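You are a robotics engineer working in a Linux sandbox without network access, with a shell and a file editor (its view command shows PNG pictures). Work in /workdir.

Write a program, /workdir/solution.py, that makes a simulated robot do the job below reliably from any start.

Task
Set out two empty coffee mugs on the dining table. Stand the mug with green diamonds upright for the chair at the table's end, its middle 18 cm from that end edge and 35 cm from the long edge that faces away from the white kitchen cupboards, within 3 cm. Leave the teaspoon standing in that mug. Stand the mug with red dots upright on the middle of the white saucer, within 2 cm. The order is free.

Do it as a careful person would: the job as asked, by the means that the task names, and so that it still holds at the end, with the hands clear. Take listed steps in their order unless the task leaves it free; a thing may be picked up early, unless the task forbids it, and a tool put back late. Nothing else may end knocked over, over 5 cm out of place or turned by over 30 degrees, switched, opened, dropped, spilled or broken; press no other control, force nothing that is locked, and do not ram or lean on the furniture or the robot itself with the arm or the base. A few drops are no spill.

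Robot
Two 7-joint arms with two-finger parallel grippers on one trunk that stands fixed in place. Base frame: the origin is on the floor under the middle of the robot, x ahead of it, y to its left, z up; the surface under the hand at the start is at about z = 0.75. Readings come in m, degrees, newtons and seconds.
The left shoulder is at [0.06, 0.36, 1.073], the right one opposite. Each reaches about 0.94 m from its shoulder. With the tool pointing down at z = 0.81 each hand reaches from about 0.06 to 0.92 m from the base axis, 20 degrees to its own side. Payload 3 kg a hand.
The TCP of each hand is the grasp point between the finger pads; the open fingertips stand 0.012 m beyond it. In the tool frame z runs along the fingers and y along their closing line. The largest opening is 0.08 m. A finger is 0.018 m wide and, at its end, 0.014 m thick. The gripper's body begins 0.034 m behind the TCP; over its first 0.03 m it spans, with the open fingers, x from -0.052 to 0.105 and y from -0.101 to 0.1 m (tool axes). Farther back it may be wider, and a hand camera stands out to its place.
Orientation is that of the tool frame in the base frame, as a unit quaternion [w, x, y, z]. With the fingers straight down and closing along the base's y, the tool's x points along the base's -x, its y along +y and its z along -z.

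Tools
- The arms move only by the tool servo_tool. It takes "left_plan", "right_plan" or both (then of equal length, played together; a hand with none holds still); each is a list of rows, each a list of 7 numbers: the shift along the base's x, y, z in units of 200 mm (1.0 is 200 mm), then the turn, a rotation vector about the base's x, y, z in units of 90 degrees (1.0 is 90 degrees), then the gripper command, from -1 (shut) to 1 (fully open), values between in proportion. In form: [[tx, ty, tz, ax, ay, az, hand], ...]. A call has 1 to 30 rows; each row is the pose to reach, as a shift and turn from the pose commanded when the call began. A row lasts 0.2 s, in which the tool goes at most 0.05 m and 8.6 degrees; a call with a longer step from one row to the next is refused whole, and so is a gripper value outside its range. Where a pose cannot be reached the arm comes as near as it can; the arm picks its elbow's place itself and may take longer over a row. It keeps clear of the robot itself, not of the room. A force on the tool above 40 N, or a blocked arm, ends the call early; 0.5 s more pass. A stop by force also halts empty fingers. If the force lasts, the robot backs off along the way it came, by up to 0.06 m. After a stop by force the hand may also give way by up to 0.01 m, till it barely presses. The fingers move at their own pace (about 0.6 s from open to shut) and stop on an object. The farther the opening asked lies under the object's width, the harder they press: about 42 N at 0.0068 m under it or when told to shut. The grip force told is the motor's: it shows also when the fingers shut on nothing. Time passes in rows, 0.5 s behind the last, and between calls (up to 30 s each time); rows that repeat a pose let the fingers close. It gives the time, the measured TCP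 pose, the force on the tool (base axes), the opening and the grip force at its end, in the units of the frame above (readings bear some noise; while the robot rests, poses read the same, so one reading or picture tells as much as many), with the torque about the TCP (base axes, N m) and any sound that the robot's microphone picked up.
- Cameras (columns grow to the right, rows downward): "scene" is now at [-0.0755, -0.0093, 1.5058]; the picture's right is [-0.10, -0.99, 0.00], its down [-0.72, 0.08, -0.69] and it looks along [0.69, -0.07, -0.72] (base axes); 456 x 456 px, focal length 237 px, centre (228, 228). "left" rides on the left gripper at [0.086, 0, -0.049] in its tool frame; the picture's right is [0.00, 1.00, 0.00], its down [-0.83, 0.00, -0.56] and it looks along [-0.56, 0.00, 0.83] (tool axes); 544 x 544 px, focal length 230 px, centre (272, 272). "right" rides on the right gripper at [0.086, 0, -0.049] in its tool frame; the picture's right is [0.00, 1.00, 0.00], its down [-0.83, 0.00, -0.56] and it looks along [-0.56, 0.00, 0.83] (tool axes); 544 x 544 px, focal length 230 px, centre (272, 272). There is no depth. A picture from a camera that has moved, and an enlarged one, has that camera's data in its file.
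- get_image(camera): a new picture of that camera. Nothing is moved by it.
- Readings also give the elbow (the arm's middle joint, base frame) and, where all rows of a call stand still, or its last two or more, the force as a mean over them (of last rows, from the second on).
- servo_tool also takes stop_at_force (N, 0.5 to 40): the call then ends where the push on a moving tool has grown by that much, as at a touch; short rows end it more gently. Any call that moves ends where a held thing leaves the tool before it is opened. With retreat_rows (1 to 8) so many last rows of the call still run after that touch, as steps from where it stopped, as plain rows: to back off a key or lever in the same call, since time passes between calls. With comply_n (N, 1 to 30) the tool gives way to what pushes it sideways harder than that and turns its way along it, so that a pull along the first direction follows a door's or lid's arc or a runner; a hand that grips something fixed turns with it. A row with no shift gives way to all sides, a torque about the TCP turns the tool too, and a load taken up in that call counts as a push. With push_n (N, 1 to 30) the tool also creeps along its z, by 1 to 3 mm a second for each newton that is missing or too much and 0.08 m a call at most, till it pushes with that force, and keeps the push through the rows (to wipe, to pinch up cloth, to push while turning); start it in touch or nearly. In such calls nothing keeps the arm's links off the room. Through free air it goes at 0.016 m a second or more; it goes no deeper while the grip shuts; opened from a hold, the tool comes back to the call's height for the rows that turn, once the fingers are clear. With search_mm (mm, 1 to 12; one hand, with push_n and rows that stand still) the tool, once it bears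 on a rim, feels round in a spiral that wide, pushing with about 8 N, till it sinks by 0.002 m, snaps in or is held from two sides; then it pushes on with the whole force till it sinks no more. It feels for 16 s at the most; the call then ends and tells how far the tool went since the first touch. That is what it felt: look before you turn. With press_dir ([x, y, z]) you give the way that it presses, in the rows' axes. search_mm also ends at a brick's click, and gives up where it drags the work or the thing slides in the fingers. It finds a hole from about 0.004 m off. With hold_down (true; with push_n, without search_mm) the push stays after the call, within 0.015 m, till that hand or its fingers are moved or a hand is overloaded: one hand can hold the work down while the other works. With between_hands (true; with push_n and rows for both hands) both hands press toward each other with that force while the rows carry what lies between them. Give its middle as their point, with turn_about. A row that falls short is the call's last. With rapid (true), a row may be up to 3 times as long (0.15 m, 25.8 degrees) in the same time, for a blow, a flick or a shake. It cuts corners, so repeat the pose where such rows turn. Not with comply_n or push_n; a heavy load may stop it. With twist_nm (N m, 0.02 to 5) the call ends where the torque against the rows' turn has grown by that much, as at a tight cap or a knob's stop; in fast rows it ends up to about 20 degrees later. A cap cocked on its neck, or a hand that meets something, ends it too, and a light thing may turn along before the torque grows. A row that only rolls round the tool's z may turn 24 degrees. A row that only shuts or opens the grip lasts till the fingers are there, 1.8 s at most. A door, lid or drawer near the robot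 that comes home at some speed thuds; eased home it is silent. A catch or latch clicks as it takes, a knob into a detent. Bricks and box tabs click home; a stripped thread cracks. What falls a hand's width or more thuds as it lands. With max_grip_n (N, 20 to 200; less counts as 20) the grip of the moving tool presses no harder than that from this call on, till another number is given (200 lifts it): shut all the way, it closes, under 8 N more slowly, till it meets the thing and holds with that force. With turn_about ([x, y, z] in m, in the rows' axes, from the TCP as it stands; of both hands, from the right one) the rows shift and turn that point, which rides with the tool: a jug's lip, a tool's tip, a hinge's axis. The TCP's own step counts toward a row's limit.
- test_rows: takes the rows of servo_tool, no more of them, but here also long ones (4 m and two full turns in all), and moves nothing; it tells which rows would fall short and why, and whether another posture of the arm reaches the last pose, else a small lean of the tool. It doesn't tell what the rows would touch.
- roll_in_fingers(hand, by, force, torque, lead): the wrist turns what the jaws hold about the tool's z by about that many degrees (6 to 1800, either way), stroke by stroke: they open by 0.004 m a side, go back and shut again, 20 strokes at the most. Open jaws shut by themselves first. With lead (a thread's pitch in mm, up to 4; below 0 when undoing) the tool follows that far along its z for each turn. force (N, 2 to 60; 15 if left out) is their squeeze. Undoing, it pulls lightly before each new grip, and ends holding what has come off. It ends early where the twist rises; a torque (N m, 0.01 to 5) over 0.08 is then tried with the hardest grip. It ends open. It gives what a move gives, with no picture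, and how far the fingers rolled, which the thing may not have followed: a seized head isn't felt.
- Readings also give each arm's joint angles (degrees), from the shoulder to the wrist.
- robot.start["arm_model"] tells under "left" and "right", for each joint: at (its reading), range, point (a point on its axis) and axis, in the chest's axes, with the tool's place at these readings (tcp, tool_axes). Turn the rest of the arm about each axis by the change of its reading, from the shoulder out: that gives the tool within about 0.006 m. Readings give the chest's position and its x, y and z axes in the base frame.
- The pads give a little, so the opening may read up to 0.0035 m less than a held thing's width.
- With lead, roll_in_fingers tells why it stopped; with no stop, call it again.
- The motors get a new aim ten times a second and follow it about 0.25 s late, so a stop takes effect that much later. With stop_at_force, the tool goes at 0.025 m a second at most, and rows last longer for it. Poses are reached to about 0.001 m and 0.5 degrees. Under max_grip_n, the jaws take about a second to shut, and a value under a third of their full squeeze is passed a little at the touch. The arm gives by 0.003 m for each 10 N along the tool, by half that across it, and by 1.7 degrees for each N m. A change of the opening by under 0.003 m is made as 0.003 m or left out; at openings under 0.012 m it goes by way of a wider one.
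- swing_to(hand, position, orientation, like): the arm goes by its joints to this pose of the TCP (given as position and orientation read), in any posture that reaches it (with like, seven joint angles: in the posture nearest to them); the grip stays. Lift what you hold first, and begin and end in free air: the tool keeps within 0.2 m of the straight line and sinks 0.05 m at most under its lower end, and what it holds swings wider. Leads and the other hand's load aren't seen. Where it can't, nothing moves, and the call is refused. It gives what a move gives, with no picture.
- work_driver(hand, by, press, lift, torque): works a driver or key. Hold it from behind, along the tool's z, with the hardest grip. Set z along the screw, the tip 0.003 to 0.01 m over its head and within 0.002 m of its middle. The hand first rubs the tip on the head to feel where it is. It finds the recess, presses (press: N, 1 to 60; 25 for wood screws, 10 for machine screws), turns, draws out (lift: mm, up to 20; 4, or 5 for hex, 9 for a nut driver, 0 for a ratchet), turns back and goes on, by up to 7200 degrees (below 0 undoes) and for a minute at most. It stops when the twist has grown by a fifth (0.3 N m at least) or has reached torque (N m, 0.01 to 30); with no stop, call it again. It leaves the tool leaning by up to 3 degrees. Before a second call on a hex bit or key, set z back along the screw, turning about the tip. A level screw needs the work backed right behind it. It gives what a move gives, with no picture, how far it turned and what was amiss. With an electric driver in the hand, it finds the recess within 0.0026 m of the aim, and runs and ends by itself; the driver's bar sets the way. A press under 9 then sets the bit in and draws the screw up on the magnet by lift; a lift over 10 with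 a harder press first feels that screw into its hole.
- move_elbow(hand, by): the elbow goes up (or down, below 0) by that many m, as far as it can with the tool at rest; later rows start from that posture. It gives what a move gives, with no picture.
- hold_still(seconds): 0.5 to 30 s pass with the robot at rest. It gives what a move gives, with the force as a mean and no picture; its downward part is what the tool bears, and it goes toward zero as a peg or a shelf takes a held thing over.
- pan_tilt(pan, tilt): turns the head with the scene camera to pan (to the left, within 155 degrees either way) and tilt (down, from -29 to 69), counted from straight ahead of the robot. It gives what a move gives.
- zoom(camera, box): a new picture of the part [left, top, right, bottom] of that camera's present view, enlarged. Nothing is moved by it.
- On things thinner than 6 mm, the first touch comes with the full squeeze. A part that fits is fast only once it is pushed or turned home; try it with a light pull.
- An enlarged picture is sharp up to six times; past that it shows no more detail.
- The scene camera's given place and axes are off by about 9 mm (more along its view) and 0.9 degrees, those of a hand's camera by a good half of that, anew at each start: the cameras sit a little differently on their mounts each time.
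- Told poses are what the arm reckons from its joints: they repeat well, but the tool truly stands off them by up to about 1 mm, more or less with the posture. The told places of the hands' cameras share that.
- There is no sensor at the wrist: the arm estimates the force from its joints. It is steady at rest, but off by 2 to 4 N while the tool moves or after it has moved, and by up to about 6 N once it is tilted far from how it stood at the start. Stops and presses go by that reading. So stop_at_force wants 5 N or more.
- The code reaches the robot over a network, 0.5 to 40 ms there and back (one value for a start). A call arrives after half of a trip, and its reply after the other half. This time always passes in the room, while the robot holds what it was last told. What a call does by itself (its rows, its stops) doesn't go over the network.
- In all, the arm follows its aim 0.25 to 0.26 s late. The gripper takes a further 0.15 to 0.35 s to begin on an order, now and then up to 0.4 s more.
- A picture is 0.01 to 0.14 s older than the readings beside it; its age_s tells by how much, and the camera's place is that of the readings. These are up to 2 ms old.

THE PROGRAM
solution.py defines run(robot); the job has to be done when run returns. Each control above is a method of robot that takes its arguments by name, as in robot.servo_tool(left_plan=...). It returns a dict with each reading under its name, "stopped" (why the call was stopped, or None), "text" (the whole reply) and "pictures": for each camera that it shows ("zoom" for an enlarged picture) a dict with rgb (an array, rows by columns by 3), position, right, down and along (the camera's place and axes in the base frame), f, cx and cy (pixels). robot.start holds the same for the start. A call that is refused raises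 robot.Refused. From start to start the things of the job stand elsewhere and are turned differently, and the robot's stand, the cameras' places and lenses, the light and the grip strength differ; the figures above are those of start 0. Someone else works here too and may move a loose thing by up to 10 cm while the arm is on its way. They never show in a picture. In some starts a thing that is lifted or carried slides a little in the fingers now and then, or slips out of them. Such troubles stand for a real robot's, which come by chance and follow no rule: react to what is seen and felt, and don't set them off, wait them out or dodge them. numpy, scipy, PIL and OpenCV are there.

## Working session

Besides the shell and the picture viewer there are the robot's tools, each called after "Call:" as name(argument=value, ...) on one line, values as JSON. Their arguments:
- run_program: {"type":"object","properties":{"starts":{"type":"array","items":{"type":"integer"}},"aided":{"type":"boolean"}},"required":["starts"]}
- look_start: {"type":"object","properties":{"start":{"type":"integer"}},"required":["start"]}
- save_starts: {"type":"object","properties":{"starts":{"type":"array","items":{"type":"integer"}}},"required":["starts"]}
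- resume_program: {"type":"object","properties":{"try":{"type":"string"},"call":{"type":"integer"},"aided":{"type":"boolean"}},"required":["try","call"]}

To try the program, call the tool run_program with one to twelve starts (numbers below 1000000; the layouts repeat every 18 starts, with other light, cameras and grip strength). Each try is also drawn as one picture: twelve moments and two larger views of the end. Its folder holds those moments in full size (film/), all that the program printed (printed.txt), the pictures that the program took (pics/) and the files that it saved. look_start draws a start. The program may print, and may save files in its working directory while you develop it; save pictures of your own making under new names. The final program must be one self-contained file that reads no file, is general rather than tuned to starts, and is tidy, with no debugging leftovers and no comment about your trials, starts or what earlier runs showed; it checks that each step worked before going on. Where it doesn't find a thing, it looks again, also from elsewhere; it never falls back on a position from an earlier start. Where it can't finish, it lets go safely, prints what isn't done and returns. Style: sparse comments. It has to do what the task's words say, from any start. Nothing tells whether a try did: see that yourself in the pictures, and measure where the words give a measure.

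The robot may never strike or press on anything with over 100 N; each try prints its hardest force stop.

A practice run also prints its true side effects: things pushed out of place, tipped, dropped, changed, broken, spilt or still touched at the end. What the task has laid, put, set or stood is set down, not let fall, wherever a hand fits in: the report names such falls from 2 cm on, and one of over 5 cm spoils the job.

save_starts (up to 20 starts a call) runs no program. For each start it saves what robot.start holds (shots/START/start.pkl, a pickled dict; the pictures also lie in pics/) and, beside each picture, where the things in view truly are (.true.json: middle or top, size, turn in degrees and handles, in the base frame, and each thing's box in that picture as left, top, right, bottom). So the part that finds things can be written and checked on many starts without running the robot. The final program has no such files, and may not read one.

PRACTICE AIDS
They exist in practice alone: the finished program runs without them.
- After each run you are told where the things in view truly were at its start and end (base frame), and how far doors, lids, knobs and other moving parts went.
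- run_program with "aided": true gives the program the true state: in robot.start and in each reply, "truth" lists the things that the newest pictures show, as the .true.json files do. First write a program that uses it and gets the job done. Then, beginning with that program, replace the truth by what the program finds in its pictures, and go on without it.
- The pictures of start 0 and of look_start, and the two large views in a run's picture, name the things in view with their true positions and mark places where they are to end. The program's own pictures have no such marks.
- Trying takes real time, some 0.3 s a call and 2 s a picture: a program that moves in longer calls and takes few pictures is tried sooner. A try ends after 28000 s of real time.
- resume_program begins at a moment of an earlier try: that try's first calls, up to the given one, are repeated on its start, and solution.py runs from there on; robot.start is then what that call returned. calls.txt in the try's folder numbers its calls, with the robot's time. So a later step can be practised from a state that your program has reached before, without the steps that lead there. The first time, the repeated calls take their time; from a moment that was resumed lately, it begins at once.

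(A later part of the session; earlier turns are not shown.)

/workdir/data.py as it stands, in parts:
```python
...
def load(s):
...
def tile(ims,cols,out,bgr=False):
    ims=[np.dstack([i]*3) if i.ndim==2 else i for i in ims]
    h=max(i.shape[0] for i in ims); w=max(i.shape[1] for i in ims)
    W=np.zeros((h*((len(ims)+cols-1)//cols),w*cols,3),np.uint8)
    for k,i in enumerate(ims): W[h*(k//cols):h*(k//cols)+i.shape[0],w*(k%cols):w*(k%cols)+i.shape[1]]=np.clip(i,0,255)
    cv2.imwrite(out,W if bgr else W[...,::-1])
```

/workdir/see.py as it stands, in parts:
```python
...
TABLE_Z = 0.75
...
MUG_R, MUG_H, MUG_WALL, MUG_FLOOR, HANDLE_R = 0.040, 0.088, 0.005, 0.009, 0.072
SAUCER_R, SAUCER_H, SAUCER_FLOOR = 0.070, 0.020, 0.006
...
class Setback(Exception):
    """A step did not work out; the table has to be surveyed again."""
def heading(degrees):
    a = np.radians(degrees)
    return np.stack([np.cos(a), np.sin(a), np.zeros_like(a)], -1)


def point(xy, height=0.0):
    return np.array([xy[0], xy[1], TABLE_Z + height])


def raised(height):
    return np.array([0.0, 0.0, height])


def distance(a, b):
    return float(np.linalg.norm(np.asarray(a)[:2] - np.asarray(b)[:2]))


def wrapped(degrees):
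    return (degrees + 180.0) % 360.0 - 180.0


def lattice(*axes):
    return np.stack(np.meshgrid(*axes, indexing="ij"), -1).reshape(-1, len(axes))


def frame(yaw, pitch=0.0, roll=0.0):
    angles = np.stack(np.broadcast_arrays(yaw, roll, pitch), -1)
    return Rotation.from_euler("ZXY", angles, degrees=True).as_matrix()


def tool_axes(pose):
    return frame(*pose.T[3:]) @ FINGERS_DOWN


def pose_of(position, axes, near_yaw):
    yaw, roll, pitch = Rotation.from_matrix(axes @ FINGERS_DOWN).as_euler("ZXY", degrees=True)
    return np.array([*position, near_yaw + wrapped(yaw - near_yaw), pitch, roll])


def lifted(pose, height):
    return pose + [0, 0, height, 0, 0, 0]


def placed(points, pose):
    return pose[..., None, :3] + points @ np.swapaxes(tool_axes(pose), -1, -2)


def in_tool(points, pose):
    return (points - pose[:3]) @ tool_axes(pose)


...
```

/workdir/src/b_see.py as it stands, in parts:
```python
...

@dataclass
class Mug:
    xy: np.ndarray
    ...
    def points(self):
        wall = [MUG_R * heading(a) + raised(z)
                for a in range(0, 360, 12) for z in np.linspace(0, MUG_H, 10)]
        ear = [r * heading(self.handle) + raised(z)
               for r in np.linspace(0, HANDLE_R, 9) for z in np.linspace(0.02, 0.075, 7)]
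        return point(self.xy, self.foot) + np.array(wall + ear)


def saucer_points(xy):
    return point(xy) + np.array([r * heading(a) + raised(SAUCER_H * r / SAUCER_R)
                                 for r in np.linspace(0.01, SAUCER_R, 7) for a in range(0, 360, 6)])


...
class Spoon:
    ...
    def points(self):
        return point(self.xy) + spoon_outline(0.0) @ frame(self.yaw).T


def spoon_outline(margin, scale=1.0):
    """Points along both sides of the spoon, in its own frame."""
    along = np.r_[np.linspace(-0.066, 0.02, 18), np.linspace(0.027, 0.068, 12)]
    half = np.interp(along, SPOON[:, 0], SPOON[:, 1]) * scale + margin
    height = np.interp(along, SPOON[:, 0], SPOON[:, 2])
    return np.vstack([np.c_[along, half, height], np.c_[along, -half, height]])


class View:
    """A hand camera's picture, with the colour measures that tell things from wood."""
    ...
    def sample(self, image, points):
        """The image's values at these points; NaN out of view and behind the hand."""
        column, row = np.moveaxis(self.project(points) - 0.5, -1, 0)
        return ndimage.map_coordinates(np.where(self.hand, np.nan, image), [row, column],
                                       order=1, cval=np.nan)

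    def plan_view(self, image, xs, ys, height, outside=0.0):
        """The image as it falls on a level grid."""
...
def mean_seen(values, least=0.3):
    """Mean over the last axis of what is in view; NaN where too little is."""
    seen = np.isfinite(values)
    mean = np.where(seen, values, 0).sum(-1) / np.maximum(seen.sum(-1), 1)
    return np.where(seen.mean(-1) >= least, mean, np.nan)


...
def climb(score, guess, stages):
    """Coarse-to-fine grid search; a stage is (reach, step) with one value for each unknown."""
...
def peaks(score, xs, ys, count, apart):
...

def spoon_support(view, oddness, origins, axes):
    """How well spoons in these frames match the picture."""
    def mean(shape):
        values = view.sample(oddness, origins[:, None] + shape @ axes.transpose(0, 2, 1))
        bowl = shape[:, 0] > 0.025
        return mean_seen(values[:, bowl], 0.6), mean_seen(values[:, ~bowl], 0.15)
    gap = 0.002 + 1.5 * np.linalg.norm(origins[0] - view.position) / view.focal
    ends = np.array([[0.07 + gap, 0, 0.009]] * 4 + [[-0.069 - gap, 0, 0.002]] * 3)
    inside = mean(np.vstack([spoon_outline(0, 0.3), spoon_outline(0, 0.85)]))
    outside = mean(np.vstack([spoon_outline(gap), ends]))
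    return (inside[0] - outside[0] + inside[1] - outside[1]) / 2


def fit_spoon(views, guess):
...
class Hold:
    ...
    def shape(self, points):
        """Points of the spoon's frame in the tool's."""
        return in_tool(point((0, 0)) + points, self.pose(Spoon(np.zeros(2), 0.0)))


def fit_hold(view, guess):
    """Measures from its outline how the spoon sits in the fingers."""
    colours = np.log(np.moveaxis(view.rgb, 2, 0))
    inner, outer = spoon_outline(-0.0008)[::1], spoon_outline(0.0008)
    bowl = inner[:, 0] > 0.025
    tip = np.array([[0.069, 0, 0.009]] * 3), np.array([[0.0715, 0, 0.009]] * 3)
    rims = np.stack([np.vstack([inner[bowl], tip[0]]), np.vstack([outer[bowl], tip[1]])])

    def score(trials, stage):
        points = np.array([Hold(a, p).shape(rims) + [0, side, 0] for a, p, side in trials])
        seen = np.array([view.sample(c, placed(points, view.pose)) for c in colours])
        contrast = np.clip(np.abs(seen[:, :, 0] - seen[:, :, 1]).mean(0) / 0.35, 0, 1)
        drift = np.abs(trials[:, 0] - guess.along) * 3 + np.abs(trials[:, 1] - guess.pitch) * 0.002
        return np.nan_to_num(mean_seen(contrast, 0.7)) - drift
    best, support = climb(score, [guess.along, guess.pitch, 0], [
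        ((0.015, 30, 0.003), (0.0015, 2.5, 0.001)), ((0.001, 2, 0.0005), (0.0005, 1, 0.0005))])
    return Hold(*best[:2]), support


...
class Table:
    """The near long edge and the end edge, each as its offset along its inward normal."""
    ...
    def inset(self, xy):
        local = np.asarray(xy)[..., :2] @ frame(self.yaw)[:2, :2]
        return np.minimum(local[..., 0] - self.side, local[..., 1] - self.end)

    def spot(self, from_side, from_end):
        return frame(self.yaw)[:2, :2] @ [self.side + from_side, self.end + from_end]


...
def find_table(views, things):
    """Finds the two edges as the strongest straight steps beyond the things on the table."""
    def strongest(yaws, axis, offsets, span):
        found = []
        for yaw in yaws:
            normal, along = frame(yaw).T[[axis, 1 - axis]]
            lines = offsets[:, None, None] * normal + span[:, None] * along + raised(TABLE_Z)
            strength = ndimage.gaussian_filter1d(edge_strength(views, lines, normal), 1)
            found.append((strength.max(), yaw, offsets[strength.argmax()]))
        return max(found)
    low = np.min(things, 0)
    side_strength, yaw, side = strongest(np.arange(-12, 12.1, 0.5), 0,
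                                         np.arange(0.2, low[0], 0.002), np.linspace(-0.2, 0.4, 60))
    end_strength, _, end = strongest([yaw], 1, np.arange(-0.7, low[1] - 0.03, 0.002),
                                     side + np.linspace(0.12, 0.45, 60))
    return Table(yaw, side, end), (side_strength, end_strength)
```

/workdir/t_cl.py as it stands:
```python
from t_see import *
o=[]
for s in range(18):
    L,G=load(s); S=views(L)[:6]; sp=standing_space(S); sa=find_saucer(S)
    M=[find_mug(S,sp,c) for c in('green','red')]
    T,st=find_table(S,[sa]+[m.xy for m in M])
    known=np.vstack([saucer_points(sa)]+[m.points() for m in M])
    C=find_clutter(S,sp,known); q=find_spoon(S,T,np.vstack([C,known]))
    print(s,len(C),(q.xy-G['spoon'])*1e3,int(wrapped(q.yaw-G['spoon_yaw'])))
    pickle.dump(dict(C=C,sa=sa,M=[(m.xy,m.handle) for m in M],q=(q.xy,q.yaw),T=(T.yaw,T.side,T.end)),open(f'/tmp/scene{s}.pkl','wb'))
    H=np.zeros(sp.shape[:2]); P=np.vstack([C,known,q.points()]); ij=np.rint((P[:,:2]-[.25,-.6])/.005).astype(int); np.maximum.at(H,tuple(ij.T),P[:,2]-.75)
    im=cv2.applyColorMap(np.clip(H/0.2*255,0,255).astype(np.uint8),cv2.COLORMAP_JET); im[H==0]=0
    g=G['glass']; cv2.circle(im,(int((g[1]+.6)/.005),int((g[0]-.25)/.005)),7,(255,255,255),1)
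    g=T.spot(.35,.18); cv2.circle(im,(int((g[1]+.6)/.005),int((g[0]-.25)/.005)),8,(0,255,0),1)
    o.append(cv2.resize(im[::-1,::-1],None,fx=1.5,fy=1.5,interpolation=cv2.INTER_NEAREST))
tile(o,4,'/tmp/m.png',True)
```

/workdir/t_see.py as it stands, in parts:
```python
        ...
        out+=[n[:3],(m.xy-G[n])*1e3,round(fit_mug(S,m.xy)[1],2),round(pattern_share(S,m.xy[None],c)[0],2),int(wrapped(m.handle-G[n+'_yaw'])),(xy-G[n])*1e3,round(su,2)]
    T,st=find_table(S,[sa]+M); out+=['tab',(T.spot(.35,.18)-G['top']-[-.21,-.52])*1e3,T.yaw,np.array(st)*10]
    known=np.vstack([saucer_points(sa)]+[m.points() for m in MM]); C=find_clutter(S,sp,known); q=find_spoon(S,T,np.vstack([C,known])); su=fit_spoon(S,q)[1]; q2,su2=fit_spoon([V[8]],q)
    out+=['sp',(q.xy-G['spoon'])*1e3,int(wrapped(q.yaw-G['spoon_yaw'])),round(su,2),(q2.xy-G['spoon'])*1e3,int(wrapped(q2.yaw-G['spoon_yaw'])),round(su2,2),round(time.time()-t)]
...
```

View /tmp/a.png

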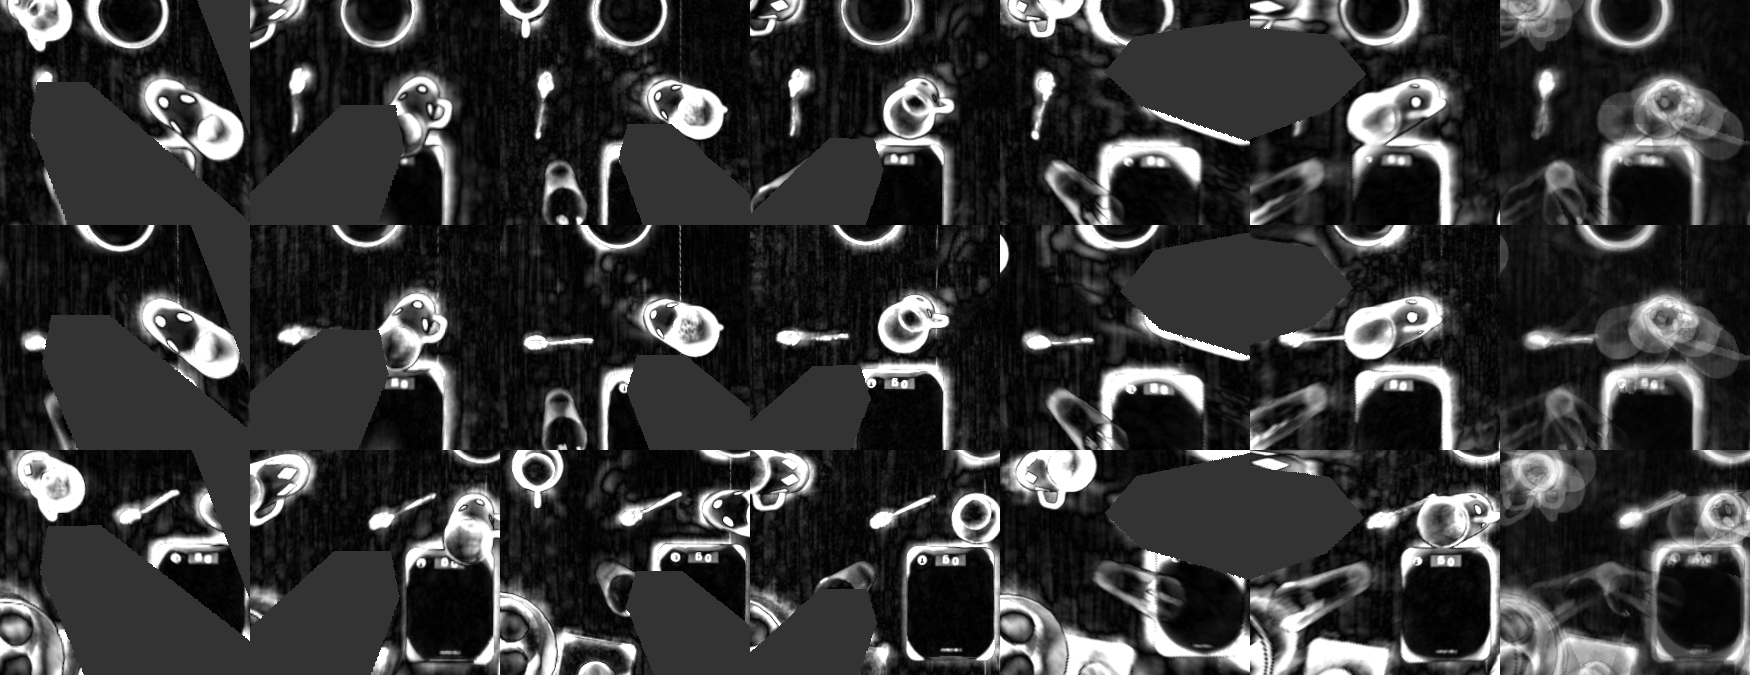

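```bash
cd /workdir && python3 - <<'E'
s=open('src/b_see.py').read()
i=s.index("def spoon_support"); j=s.index("@dataclass\nclass Hold")
s=s[:i]+'''def fit_spoon(view, guess):
    """Fits a lying spoon: its outline has to stand out, and the table round it must not."""
    depth = np.linalg.norm(point(guess.xy) - view.position)
    oddness, gap = view.oddness(depth), 0.002 + 1.5 * depth / view.focal
    ends = np.array([[0.07 + gap, 0, 0.009]] * 4 + [[-0.069 - gap, 0, 0.002]] * 3)
    inside = np.vstack([spoon_outline(0, 0.3), spoon_outline(0, 0.85)])
    outside = np.vstack([spoon_outline(gap), ends])

    def score(trials, stage):
        origins = np.c_[trials[:, :2], np.full(len(trials), TABLE_Z)][:, None]
        axes = frame(trials[:, 2]).transpose(0, 2, 1)

        def mean(shape):
            values, bowl = view.sample(oddness, origins + shape @ axes), shape[:, 0] > 0.025
            return (mean_seen(values[:, bowl], 0.6) + mean_seen(values[:, ~bowl], 0.3)) / 2
        return np.nan_to_num(mean(inside) - mean(outside))
    best, support = climb(score, [*guess.xy, guess.yaw], [
        ((0.012, 0.012, 9), (0.002, 0.002, 3)), ((0.002, 0.002, 2.25), (0.0005, 0.0005, 0.75))])
    return Spoon(best[:2], best[2]), support


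def find_spoon(views, table, taken):
    """The best match for the spoon on the bare table, away from the points of other things."""
    cell = 0.002
    xs, ys = np.arange(0.28, 1.0, cell), np.arange(-0.55, 0.5, cell)
    plans = [v.plan_view(v.oddness(v.position[2] - TABLE_Z), xs, ys, 0.008, np.nan) for v in views]
    odd = np.nan_to_num(mean_seen(np.stack(plans, -1), 1.5 / len(views))).astype(np.float32)
    yaws = np.arange(0.0, 360, 6)

    def response(shape, yaw):
        kernel = np.zeros((91, 91), np.float32)
        np.add.at(kernel, tuple(np.rint((shape @ frame(yaw).T)[:, :2] / cell + 45).astype(int).T), 1)
        return np.maximum(cv2.filter2D(odd, -1, kernel / len(shape)), 0)
    core, around = np.vstack([spoon_outline(0, 0), spoon_outline(0, 0.6)]), spoon_outline(0.011)
    bowl = core[:, 0] > 0.025
    scores = np.array([np.sqrt(response(core[bowl], a) * response(core[~bowl], a))
                       - response(around, a) for a in yaws])
    cells = lattice(xs, ys)
    bare = np.isinf(cKDTree(taken[:, :2]).query(cells, distance_upper_bound=0.008)[0])
    bare = (bare & (table.inset(cells) > 0)).reshape(odd.shape)
    best, most = None, 0.4
    for (i, j), xy in peaks(scores.max(0) * bare, xs, ys, 4, 0.04):
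        guess = Spoon(xy, yaws[scores[:, i, j].argmax()])
        spoons, supports = zip(*sorted((fit_spoon(v, guess) for v in views), key=lambda f: f[1])[-2:])
        if np.mean(supports) > most:
            best = Spoon(np.mean([s.xy for s in spoons], 0), np.mean([s.yaw for s in spoons]))
            most = np.mean(supports)
    return best


'''+s[j:]
open('src/b_see.py','w').write(s)
s=open('t_see.py').read()
s=s.replace("su=fit_spoon(S,q)[1];","su=np.mean(sorted(fit_spoon(v,q)[1] for v in S)[-2:]); fp=find_spoon(S,T,np.vstack([C,known,q.points(),Mug(q.xy,0).points()]));out+=['FP',fp and (fp.xy*100,np.mean(sorted(fit_spoon(v,fp)[1] for v in S)[-2:]))];").replace("fit_spoon([V[8]],q)","fit_spoon(V[8],q)")
open('t_see.py','w').write(s)
E
cat src/a_head.py src/b_see.py > see.py;  (python3 -W ignore t_see.py $(seq 0 17) > /tmp/o1 2>&1 ) & sleep 1; python3 -W ignore t_cl.py >/tmp/o2 2>&1; wait; sed 's/sau.*FP//' /tmp/o1; tail -3 /tmp/o2
```

```text
0  (array([87.9, 29.1]), np.float64(0.4345387320977699)) sp [-2.5  2.8] 1 0.7 [0.5 0.8] 1 0.55 8
1  (array([89.1,  1. ]), np.float64(0.4810632128489679)) sp [-3.2  0.3] 0 0.76 [ 0.8 -2.7] 0 0.6 7
2  None sp [-2.5  1.3] 1 0.76 [ 2.  -1.2] 1 0.59 7
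3  None sp [1.8 1.8] -1 0.73 [ 1.8 -0.2] -1 0.52 7
4  (array([87.5, 24. ]), np.float64(0.4497557643670336)) sp [-1.2  1.3] -1 0.72 [-0.7  1.8] 0 0.46 7
5  (array([39.5, -1. ]), np.float64(0.4749630288317626)) sp [3.3 4.5] 0 0.71 [0.3 2. ] 1 0.53 7
6  (array([83.3, 29. ]), np.float64(0.4580513079280778)) sp [-2.2 -2.2] 0 0.7 [-4.2  0.8] 0 0.53 7
7  None sp [-1.  -0.5] 1 0.73 [-0.5  1.5] 1 0.53 7
8  (array([86.2, 24. ]), np.float64(0.4859520950287881)) sp [-0.2  3.8] -1 0.74 [-1.7  0.3] -1 0.49 8
9  (array([95.9, 28.5]), np.float64(0.48858689547024936)) sp [ -3.  -12.7] -1 0.68 [-2.  -1.7] -1 0.55 8
10  (array([93.4,  1.3]), np.float64(0.5075718394064825)) sp [-1.5  1. ] 0 0.69 [ 1.5 -1. ] 1 0.51 7
11  None sp [ 0.  -0.2] 0 0.61 [1.  1.3] 0 0.65 7
12  (array([93.6, 24.1]), np.float64(0.41866228240558867)) sp [0.5 0. ] 0 0.72 [-1.5  1.5] 0 0.51 8
13  (array([82.7, 29. ]), np.float64(0.4358535374970683)) sp [2.  0.3] 0 0.78 [2.  0.3] 0 0.51 7
14  (array([87.9, 24.1]), np.float64(0.44049933115492323)) sp [-1.2  4.8] 1 0.71 [-2.2  2.3] 0 0.6 7
15  (array([95.1,  0.9]), np.float64(0.48612271511589056)) sp [-2.  2.] 1 0.58 [ 0. -1.] 0 0.58 8
16  (array([89. ,  1.3]), np.float64(0.49013326018377834)) sp [-1.7  2.8] -1 0.75 [-0.7  1.3] -1 0.53 8
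17  (array([88.2, 24.1]), np.float64(0.42191989624553206)) sp [-0.5  1.8] -1 0.73 [0.  2.3] -2 0.6 8
15 55502 [-2.  2.] 1
16 52660 [-1.7  2.8] -1
17 57180 [-0.5  1.8] -1
```

```bash
cd /workdir && python3 - <<'E'
s=open('src/b_see.py').read()
s=s.replace("query(cells, distance_upper_bound=0.008)[0])","query(cells, distance_upper_bound=0.016)[0])")
s=s.replace('''    best, most = None, 0.4
''','''    best, most = None, 0.42
''')
s=s.replace('''key=lambda f: f[1])[-2:])
        if np.mean(supports) > most:
            best = Spoon(np.mean([s.xy for s in spoons], 0), np.mean([s.yaw for s in spoons]))
            most = np.mean(supports)
''','''key=lambda f: f[1])[-3:])
        if np.mean(supports) > most:
            best = Spoon(np.median([s.xy for s in spoons], 0), np.median([s.yaw for s in spoons]))
            most = np.mean(supports)
''')
s=s.replace('''    return Table(yaw, side, end), (side_strength, end_strength)''','''    return Table(yaw, side, end) if min(side_strength, end_strength) > 0.4 else None''')
s=s.replace("spoon_outline(-0.0008)[::1]","spoon_outline(-0.0008)")
open('src/b_see.py','w').write(s)
for f in('t_see.py','t_cl.py'):
    s=open(f).read().replace("T,st=find_table","T=find_table").replace(",np.array(st)*10","").replace("[-2:]","[-3:]"); open(f,'w').write(s)
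E
cat > src/c_move.py <<'E'


# ---------------------------------------------------------------- moving

def between(poses, step, turn=7.0):
    """Poses from the second to the last, filled in so that no stride is longer than these."""
    filled = []
    for a, b in zip(poses, poses[1:]):
        count = max(np.linalg.norm((b - a)[:3]) / step, np.linalg.norm((b - a)[3:]) / turn, 1)
        filled.extend(np.linspace(a, b, int(np.ceil(count)) + 1)[1:])
    return np.array(filled)


class Arm:
    def __init__(self, robot, side):
        self.robot, self.side, self.reply = robot, side, robot.start
        self.outward = 1 if side == "left" else -1
        self.grip, self.yaw, self.mount = 1.0, 0.0, None
        model, chest = robot.start["arm_model"][side], np.array(robot.start["chest axes"])
        self.rest, self.limits = np.array(model["at"]), np.array(model["range"])
        self.pivots = robot.start["chest position"] + np.array(model["point"]) @ chest
        self.hinges = np.array(model["axis"]) @ chest
        self.first_pose = self.pose

    def read(self, name):
        return self.reply[f"{self.side}_{name}"]

    @property
    def pose(self):
        axes = Rotation.from_quat(np.roll(self.read("orientation"), -1)).as_matrix()
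        return pose_of(self.read("position"), axes, self.yaw)

    @property
    def width(self):
        return self.read("gripper_width")

    def unwound(self, pose):
        """The same pose with its yaw in the span that this wrist can turn through."""
        middle = -66 * self.outward
        return np.r_[pose[:3], middle + wrapped(pose[3] - middle), pose[4:]]

    def servo(self, rows, **options):
        self.reply = self.robot.servo_tool(**{f"{self.side}_plan": rows}, **options)

    def try_move(self, *goals, step=0.04, turn=7.0, **options):
        """Moves through the goals; False if the move was stopped on the way."""
        poses = between([self.pose, *goals], step, turn)
        for part in np.array_split(poses, -(-len(poses) // 22)):
            start = self.pose
            turns = Rotation.from_matrix(tool_axes(part) @ tool_axes(start).T).as_rotvec(degrees=True)
            rows = np.c_[(part[:, :3] - start[:3]) / 0.2, turns / 90, np.full(len(part), self.grip)]
            self.servo(rows.tolist(), **options)
            self.yaw = (start[3] + part[-1, 3]) / 2
            self.yaw = self.pose[3]
            if self.reply["stopped"]:
                return False
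        return True

    def move(self, *goals, **options):
        if not self.try_move(*goals, **options):
            raise Setback(self.reply["stopped"])
        miss = self.pose - goals[-1]
        if np.linalg.norm(miss[:3]) > 0.008 or np.linalg.norm(miss[3:]) > 4:
            raise Setback(f"the {self.side} hand fell short of its goal")

    def feel_down(self, goal):
        """Sinks slowly past the goal until something bears; gives the height left to the goal."""
        self.try_move(lifted(goal, -0.004), step=0.0015, stop_at_force=6)
        return self.pose[2] - goal[2]

    def open_to(self, opening):
        self.grip = opening / 0.04 - 1
        self.servo([[0.0] * 6 + [self.grip]])

    def look(self):
        picture = self.robot.get_image(camera=self.side)["pictures"][self.side]
        return View(picture, self.pose, self.width, np.zeros(6) if self.mount is None else self.mount)

    def kinematics(self, joints):
        """Tool position and axes, Jacobian and wrist position for each row of joint angles."""
        turn, shift = np.tile(np.eye(3), (len(joints), 1, 1)), np.zeros((len(joints), 3))
        hinges, pivots = [], []
        for k in range(7):
            hinges.append(turn @ self.hinges[k])
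            pivots.append(turn @ self.pivots[k] + shift)
            angles = np.radians(joints[:, k:k + 1] - self.rest[k])
            turn = Rotation.from_rotvec(hinges[k] * angles).as_matrix() @ turn
            shift = pivots[k] - turn @ self.pivots[k]
        tcp = turn @ self.first_pose[:3] + shift
        jacobian = np.stack([np.c_[np.cross(h, tcp - p), 0.3 * h] for h, p in zip(hinges, pivots)], -1)
        return tcp, turn @ tool_axes(self.first_pose), jacobian, pivots[5]

    def strain(self, paths, room):
        """Follows paths [path, goal, 6] in the model; costs joint limits, haste and a low wrist."""
        joints = np.tile(self.read("joint angles"), (len(paths), 1))
        paths = np.concatenate([np.tile(self.pose, (len(paths), 1, 1)), paths], 1)
        cost = np.zeros(len(paths))
        for a, b in zip(paths.swapaxes(0, 1), paths.swapaxes(0, 1)[1:]):
            span = np.maximum(np.linalg.norm((b - a)[:, :3], axis=1) / 0.04,
                              np.linalg.norm((b - a)[:, 3:], axis=1) / 7)
            count = int(min(span.max(), 16)) + 1
            for goal in np.linspace(a, b, count + 1)[1:]:
                before, goal_axes = joints, tool_axes(goal)
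                for _ in range(3):
                    tcp, axes, jacobian, wrist = self.kinematics(joints)
                    twist = Rotation.from_matrix(goal_axes @ axes.swapaxes(1, 2)).as_rotvec()
                    error = np.c_[goal[:, :3] - tcp, 0.3 * twist]
                    damped = jacobian @ jacobian.swapaxes(1, 2) + 1e-4 * np.eye(6)
                    change = jacobian.swapaxes(1, 2) @ np.linalg.solve(damped, error[..., None])
                    joints = joints + np.clip(np.degrees(change[..., 0]), -30, 30)
                margin = np.minimum(joints - self.limits[:, 0], self.limits[:, 1] - joints).min(1)
                haste = np.abs(joints - before).max(1) / np.maximum(span / count, 0.3)
                now = ((np.maximum(25 - margin, 0) / 10) ** 2 + (np.maximum(haste - 15, 0) / 8) ** 2
                       + (np.maximum(60 - joints[:, 3], 0) / 12) ** 2
                       + crowding(room.gaps_at(wrist, 0.075)))
                cost = np.maximum(cost, now)
                cost[(margin < 3) | (np.linalg.norm(error, axis=1) > 0.003)] = np.inf
        return cost
E
cat > src/d_plan.py <<'E'


# ---------------------------------------------------------------- planning

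ROOMY, TIGHTEST = 0.035, 0.008
HOVER, CARRY = 0.10, 0.035
RIM_OPENING, SPOON_OPENING = 0.036, 0.028
SPOON_LEAN, SPOON_HOVER = 14.0, 0.105


def box(xs, ys, zs, spacing=0.012):
    points = lattice(*[np.linspace(a, b, int((b - a) / spacing) + 2) for a, b in (xs, ys, zs)])
    return points[((points == points.min(0)) | (points == points.max(0))).any(1)]


def hand_shape(opening):
    """Points on the hand in the tool frame: fingers, body, cable box, camera and wrist."""
    finger = np.array([[x, opening / 2 + y * np.interp(z, [-0.034, 0], [0.028, 0.015]), z]
                       for x, y, z in product((-0.009, 0.009), (0, 1), np.linspace(-0.034, 0.012, 6))])
    return np.vstack([finger, finger * [1, -1, 1],
                      box((-0.02, 0.02), (-0.103, 0.103), (-0.11, -0.034)),
                      box((-0.053, -0.029), (-0.017, 0.017), (-0.083, -0.042)),
                      box((0.076, 0.11), (-0.013, 0.013), (-0.093, -0.05)),
                      box((-0.075, 0.075), (-0.075, 0.075), (-0.17, -0.115), 0.03)])


def crowding(gaps):
    return np.where(gaps < TIGHTEST, np.inf, ((ROOMY - gaps) / 0.01) ** 2)


class Room:
    """What is in the way, as points."""

    def __init__(self, table, clouds):
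        self.table, self.tree = table, cKDTree(np.vstack(list(clouds)))

    def gaps_at(self, points, radius=0.0):
        gaps = self.tree.query(points, distance_upper_bound=ROOMY + radius)[0]
        return np.minimum(gaps - radius, ROOMY)

    def gaps(self, shape, poses):
        return self.gaps_at(placed(shape, np.array(poses))).min(-1)

    def crowding(self, shape, poses):
        return crowding(self.gaps(shape, poses))

    def route(self, shape, grasp, release):
        """A low way over the table round what stands on it: cost and poses."""
        across = np.cross(release[:3] - grasp[:3], raised(1))
        across = np.r_[across / (np.linalg.norm(across) + 1e-9), 0, 0, 0]
        allowed = min(0.015, self.gaps(shape, [grasp, release]).min() - 0.002)
        options = sorted((200 * (lift - CARRY) + 8 * abs(aside) + abs(share - 0.5), lift, aside, share)
                         for lift, aside, share in product(
                             (CARRY, 0.07, 0.125), np.arange(-0.2, 0.21, 0.05), (0.5, 0.2, 0.8)))
        best = np.inf, None
        for cost, lift, aside, share in options:
            via = grasp + share * (release - grasp) + aside * across
            if cost >= best[0] or self.table.inset(via) < 0.03:
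                continue
            poses = [lifted(pose, lift) for pose in (grasp, via, release)]
            gaps = self.gaps(shape, between(poses, 0.025, 12))
            cost += ((ROOMY - gaps.min()) / 0.01) ** 2 / 2 + np.mean(((ROOMY - gaps) / 0.01) ** 2)
            if gaps.min() >= allowed and cost < best[0]:
                best = cost, poses
        return best


@dataclass
class Plan:
    cost: float
    arm: Arm = None
    grasp: np.ndarray = None
    release: np.ndarray = None
    shape: np.ndarray = None
    hold: Hold = None
    route: list = None


def cheapest(plans, count):
    return sorted((p for p in plans if np.isfinite(p.cost)), key=lambda p: p.cost)[:count]


def with_strain(plans, room, path):
    for arm in {p.arm for p in plans}:
        own = [p for p in plans if p.arm is arm]
        for plan, cost in zip(own, arm.strain(np.array([path(p) for p in own]), room)):
            plan.cost += cost
    return plans


def with_route(plans, room):
    """The best of these carrying plans, once the arm's strain and the way across are counted."""
    plans = with_strain(cheapest(plans, 600), room, lambda p: [
        lifted(p.grasp, 2 * HOVER), p.grasp, lifted(p.release, CARRY), p.release])
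    best = Plan(np.inf)
    for plan in cheapest(plans, 10):
        if plan.cost < best.cost:
            cost, route = room.route(plan.shape, plan.grasp, plan.release)
            best = min(best, replace(plan, cost=plan.cost + cost, route=route), key=lambda p: p.cost)
    return best


def rim_pose(mug, bearing, yaw, pitch):
    tcp = point(mug.xy, mug.foot + MUG_H - 0.018) + (MUG_R - MUG_WALL / 2) * heading(bearing)
    return np.array([*tcp, yaw, pitch, 0])


def plan_mug(arms, room, mug, goal, foot, contents):
    """Chooses a pinch of the rim that is clear of the handle and free at both ends."""
    hand, plans = hand_shape(RIM_OPENING), []
    turns = np.array([0, -30, 30, -60, 60, -100, 100, -150, 150])
    for bearing, side, pitch in product(mug.handle + np.arange(50, 311, 20), (-90, 90), (0, -15, 15)):
        grasp = rim_pose(mug, bearing, bearing + side, pitch)
        if len(contents) and cKDTree(contents).query(placed(hand, grasp))[0].min() < 0.012:
            continue
        cost = room.crowding(hand, [grasp])[0] + abs(pitch) / 10
        if np.isinf(cost):
            continue
        shape = np.vstack([hand, in_tool(mug.points(), grasp)])
        releases = [rim_pose(replace(mug, xy=goal - OFF_CENTRE * heading(mug.handle + t)[:2], foot=foot),
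                             bearing + t, grasp[3] + t, pitch) for t in turns]
        costs = cost + room.crowding(shape, releases) + np.abs(turns) / 60
        for arm in arms:
            unwind = arm.unwound(grasp) - grasp
            plans += [Plan(c + abs(grasp[3] + unwind[3]) / 150, arm, grasp + unwind, r + unwind, shape)
                      for c, r in zip(costs, releases)]
    return with_route(plans, room)


def hanging_pose(hold, mug, yaw):
    """The tool's pose with the spoon standing in the mug, its handle leaning toward the hand."""
    pose = np.array([0, 0, 0, yaw, hold.pitch + SPOON_LEAN - 90, 0])
    tip = placed(hold.shape(np.array([[0.07, 0, 0.009]])), pose)[0]
    pose[:3] = point(mug.xy, MUG_FLOOR + 0.001) + 0.010 * heading(yaw) - tip
    return pose


def spoon_path(plan):
    return [lifted(plan.grasp, 2 * HOVER), plan.grasp, lifted(plan.grasp, 0.17),
            lifted(plan.release, SPOON_HOVER), plan.release]


def plan_spoon_into(arms, room, spoon, mug):
    """Chooses a leaning pinch of the handle, from which the wrist can stand the spoon up."""
    hand, plans = hand_shape(SPOON_OPENING), []
    with_mug = Room(room.table, [room.tree.data, mug.points()])
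    yaws = np.arange(-160.0, 161, 20)
    for hold in (Hold(along, pitch) for along in (-0.027,) for pitch in (30, 35, 24, 18)):
        grasp = hold.pose(spoon)
        cost = with_mug.crowding(hand, [grasp])[0] + abs(hold.pitch - 30) / 6
        costs = cost + room.crowding(hand, [hanging_pose(hold, mug, yaw) for yaw in yaws])
        for arm, (yaw, cost) in product(arms, zip(yaws, costs)):
            start, release = arm.unwound(grasp), arm.unwound(hanging_pose(hold, mug, yaw))
            plans.append(Plan(cost + abs(start[3] - release[3]) / 90, arm, start, release, hold=hold))
    plans = cheapest(with_strain(cheapest(plans, 300), with_mug, spoon_path), 6)
    for plan in plans:
        shape = np.vstack([hand, plan.hold.shape(spoon_outline(0))])
        plan.cost += room.crowding(shape, between(spoon_path(plan)[2:4], 0.03)).max()
    return min(plans, key=lambda p: p.cost, default=Plan(np.inf))


def open_places(arms, room, spoon, mug):
    """Places on the open table, nearest first, from which the spoon goes well into the mug."""
    with_mug = Room(room.table, [room.tree.data, mug.points()])
    hand, hold = hand_shape(SPOON_OPENING), Hold(-0.027, 30)
    places = [Spoon(np.array([x, y]), yaw) for x, y, yaw in lattice(
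        np.arange(0.44, 0.76, 0.04), np.arange(-0.32, 0.2, 0.04), [100, 140, 180, 220, 260])]
    places = [s for s in places if room.table.inset(s.points()).min() > 0.04]
    gaps = np.minimum(with_mug.gaps(hand, [hold.pose(s) for s in places]),
                      [with_mug.gaps_at(s.points(), 0.015).min() for s in places])
    costs = crowding(gaps) + [8 * distance(s.xy, spoon.xy) for s in places]
    plans = [Plan(cost, arm, arm.unwound(hold.pose(s)), arm.unwound(hanging_pose(hold, mug, 20)), s)
             for arm, (s, cost) in product(arms, zip(places, costs))]
    return cheapest(with_strain(cheapest(plans, 300), with_mug, spoon_path), 25)


def plan_spoon_aside(arms, room, spoon, places):
    """Chooses any free pinch of the spoon and one of the places to lay it."""
    hand, plans = hand_shape(SPOON_OPENING), []
    for along, pitch, flip in product((-0.01, -0.027), (0, -15, 15, 30), (False, True)):
        hold = Hold(along, pitch, flip)
        grasp = hold.pose(spoon)
        cost = room.crowding(hand, [grasp])[0] + abs(pitch) / 30 + 30 * abs(along) + flip / 2
        if np.isinf(cost) or not places:
            continue
        shape = np.vstack([hand, hold.shape(spoon_outline(0))])
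        releases = [hold.pose(place.shape) for place in places]
        costs = cost + room.crowding(shape, releases) + [place.cost for place in places]
        for arm, (release, cost) in product(arms, zip(releases, costs)):
            start, release = arm.unwound(grasp), arm.unwound(release)
            plans.append(Plan(cost + abs(start[3] - release[3]) / 120, arm, start, release, shape, hold))
    return with_route(plans, room)
E
sed -i 's/^FINGERS_DOWN = .*/&\nOFF_CENTRE = 0.005  # a mug with its handle has its middle a little off its axis/' src/a_head.py
cat src/[a-d]_*.py > see.py
(python3 -W ignore t_cl.py >/tmp/o2 2>&1; cat /tmp/o2) 
cat > t_plan.py <<'E'
import sys,time,pickle; from data import *; from see import *
np.set_printoptions(precision=2,suppress=True,linewidth=200)
class R: pass
def setup(s):
    r=R(); r.start=start(s); arms=[Arm(r,'left'),Arm(r,'right')]
    d=pickle.load(open(f'/tmp/scene{s}.pkl','rb')); T=Table(*d['T'])
    return arms,T,d['C'],d['sa'],Mug(*d['M'][0]),Mug(*d['M'][1]),Spoon(*d['q'])
def sh(p): return f"{p.cost:.1f} "+('' if p.arm is None else f"{p.arm.side[0]} y{p.grasp[3]:.0f}>{p.release[3]:.0f} p{p.grasp[4]:.0f}"+(f" l{p.route[0][2]-p.grasp[2]:.3f}" if p.route else ''))
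if __name__=='__main__':
  for s in map(int,sys.argv[1:]):
    arms,T,C,sa,dia,dot,sp=setup(s); goal=T.spot(.35,.18); t=time.time(); none=np.zeros((0,3))
    a=plan_mug(arms,Room(T,[C,dia.points(),sp.points()]),dot,sa,SAUCER_FLOOR,none); t1=time.time()-t
    dot2=Mug(sa,dot.handle+a.release[3]-a.grasp[3],SAUCER_FLOOR); fixed=[C,dot2.points(),saucer_points(sa)]
    b=plan_mug(arms,Room(T,fixed+[sp.points()]),dia,goal,0,none)
    dia2=Mug(goal,dia.handle+(b.release[3]-b.grasp[3] if b.arm else 0)); t=time.time()
    c=plan_spoon_into(arms,Room(T,fixed),sp,dia2); t2=time.time()-t
    pl=open_places(arms,Room(T,fixed),sp,dia2)
    d=plan_spoon_aside(arms,Room(T,fixed+[dia2.points()]),sp,pl); t3=time.time()-t
    e=plan_spoon_aside(arms,Room(T,fixed+[dia.points()]),sp,open_places(arms,Room(T,fixed+[dia.points()]),sp,dia2))
    print(s,'dot',sh(a),'| dia',sh(b),'| into',sh(c),'| aside',sh(d),'| first',sh(e),'|',round(t1,1),round(t2,1),round(t3,1),flush=True)
E
(python3 -W ignore t_plan.py $(seq 0 8) > /tmp/o1 2>&1 &  python3 -W ignore t_plan.py $(seq 9 17) > /tmp/o2 2>&1; wait; cat /tmp/o1 /tmp/o2)
```

```text
0 55192 [-1.  2.] 1
1 55570 [-2.  0.] 0
2 47832 [-1.  1.] 1
3 49240 [ 3.5 -1. ] -1
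4 50326 [-1.5  1. ] 0
5 63140 [3.  4.5] 0
6 55054 [ 2.  -0.5] 0
7 61700 [ 1.  -0.5] 1
8 56772 [1.5 6.5] -1
9 51036 [ 1. -8.] -1
10 47156 [-3.5  4.5] 0
11 53036 [ 1.5 -1.5] 0
12 51894 [ 0.  -2.5] -1
13 57562 [2. 1.] 0
14 50320 [0.  3.5] 1
15 55502 [-4.   2.5] 1
16 52660 [-1.5  2.5] -1
17 57180 [-0.5  1. ] 0
0 dot 0.1 l y-8>-8 p0 l0.035 | dia 0.7 r y-20>-20 p0 l0.035 | into inf  | aside inf  | first inf  | 1.0 0.1 0.6
1 dot 0.1 l y12>12 p0 l0.035 | dia 1.3 r y40>40 p0 l0.035 | into 8.3 r y146>120 p18 | aside 4.0 r y146>40 p0 l0.035 | first 4.6 r y146>80 p0 l0.035 | 0.8 0.2 1.4
2 dot 0.1 l y-8>-8 p0 l0.035 | dia 0.0 r y0>0 p0 l0.035 | into 9.5 r y135>-40 p18 | aside 2.7 r y135>80 p0 l0.035 | first 3.1 r y135>80 p0 l0.035 | 1.4 0.2 1.3
3 dot 0.1 l y8>8 p0 l0.035 | dia 0.0 r y0>0 p0 l0.035 | into inf  | aside 12.4 r y-101>-80 p15 l0.035 | first 20.5 r y79>140 p-15 l0.070 | 0.8 0.1 1.8
4 dot 0.5 l y-48>-48 p0 l0.035 | dia 0.0 r y0>0 p0 l0.035 | into inf  | aside inf  | first 15.7 r y-85>-80 p30 l0.035 | 1.0 0.1 0.6
5 dot 0.3 l y28>28 p0 l0.035 | dia 0.0 r y0>0 p0 l0.035 | into 0.1 r y104>100 p30 | aside 5.1 r y104>80 p30 l0.035 | first 5.1 r y104>80 p30 l0.035 | 0.8 0.2 1.4
6 dot 0.6 l y-12>-12 p0 l0.035 | dia 0.0 r y0>0 p0 l0.035 | into inf r y114>120 p18 | aside 2.8 r y114>80 p0 l0.035 | first 3.2 r y114>40 p0 l0.035 | 0.5 0.2 1.3
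7 dot 0.1 l y-8>-8 p0 l0.035 | dia 0.0 r y0>0 p0 l0.035 | into inf  | aside 3.6 l y-89>-100 p0 l0.035 | first 3.6 l y-89>-100 p0 l0.035 | 1.0 0.2 1.1
8 dot 0.2 l y-28>-28 p0 l0.035 | dia 0.3 r y24>24 p0 l0.035 | into 7.7 l y-99>-60 p18 | aside 4.4 l y-99>0 p0 l0.035 | first inf  | 1.3 0.2 1.3
9 dot 0.1 l y-12>-12 p0 l0.035 | dia 3.9 r y0>0 p0 l0.035 | into inf  | aside inf  | first inf  | 1.0 0.2 0.7
10 dot 0.0 l y-4>-4 p0 l0.035 | dia 0.0 r y0>0 p0 l0.035 | into inf  | aside inf  | first inf  | 0.7 0.2 0.7
11 dot 0.1 l y-8>-8 p0 l0.035 | dia 0.0 r y0>0 p0 l0.035 | into inf  | aside inf  | first 11.2 r y180>100 p0 l0.035 | 0.8 0.1 0.7
12 dot 0.1 l y-8>-8 p0 l0.035 | dia 0.0 r y0>0 p0 l0.035 | into inf  | aside inf  | first inf  | 1.9 0.1 0.5
13 dot 0.1 l y-8>-8 p0 l0.035 | dia 0.0 r y0>0 p0 l0.035 | into inf  | aside 25.5 l y86>100 p30 l0.070 | first 24.9 l y86>100 p30 l0.035 | 0.9 0.1 5.8
14 dot 0.1 l y-8>-8 p0 l0.035 | dia 0.0 r y0>0 p0 l0.035 | into inf  | aside 3.0 l y46>40 p0 l0.035 | first 3.0 l y46>40 p0 l0.035 | 0.9 0.2 1.5
15 dot 0.2 l y-28>-28 p0 l0.035 | dia 0.0 r y0>0 p0 l0.035 | into inf  | aside 3.1 r y-8>0 p-15 l0.035 | first 4.7 r y-8>80 p-15 l0.035 | 1.1 0.1 1.0
16 dot 0.1 l y-8>-8 p0 l0.035 | dia 0.0 r y0>0 p0 l0.035 | into 6.7 r y-107>20 p30 | aside 9.7 r y-107>-80 p30 l0.035 | first 9.8 r y-107>-80 p30 l0.035 | 0.9 0.3 1.1
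17 dot 0.1 l y-8>-8 p0 l0.035 | dia 0.0 r y0>0 p0 l0.035 | into 1.2 r y230>120 p30 | aside 2.2 l y-130>-80 p0 l0.035 | first 13.3 l y-130>-80 p0 l0.070 | 1.8 0.3 1.2
```

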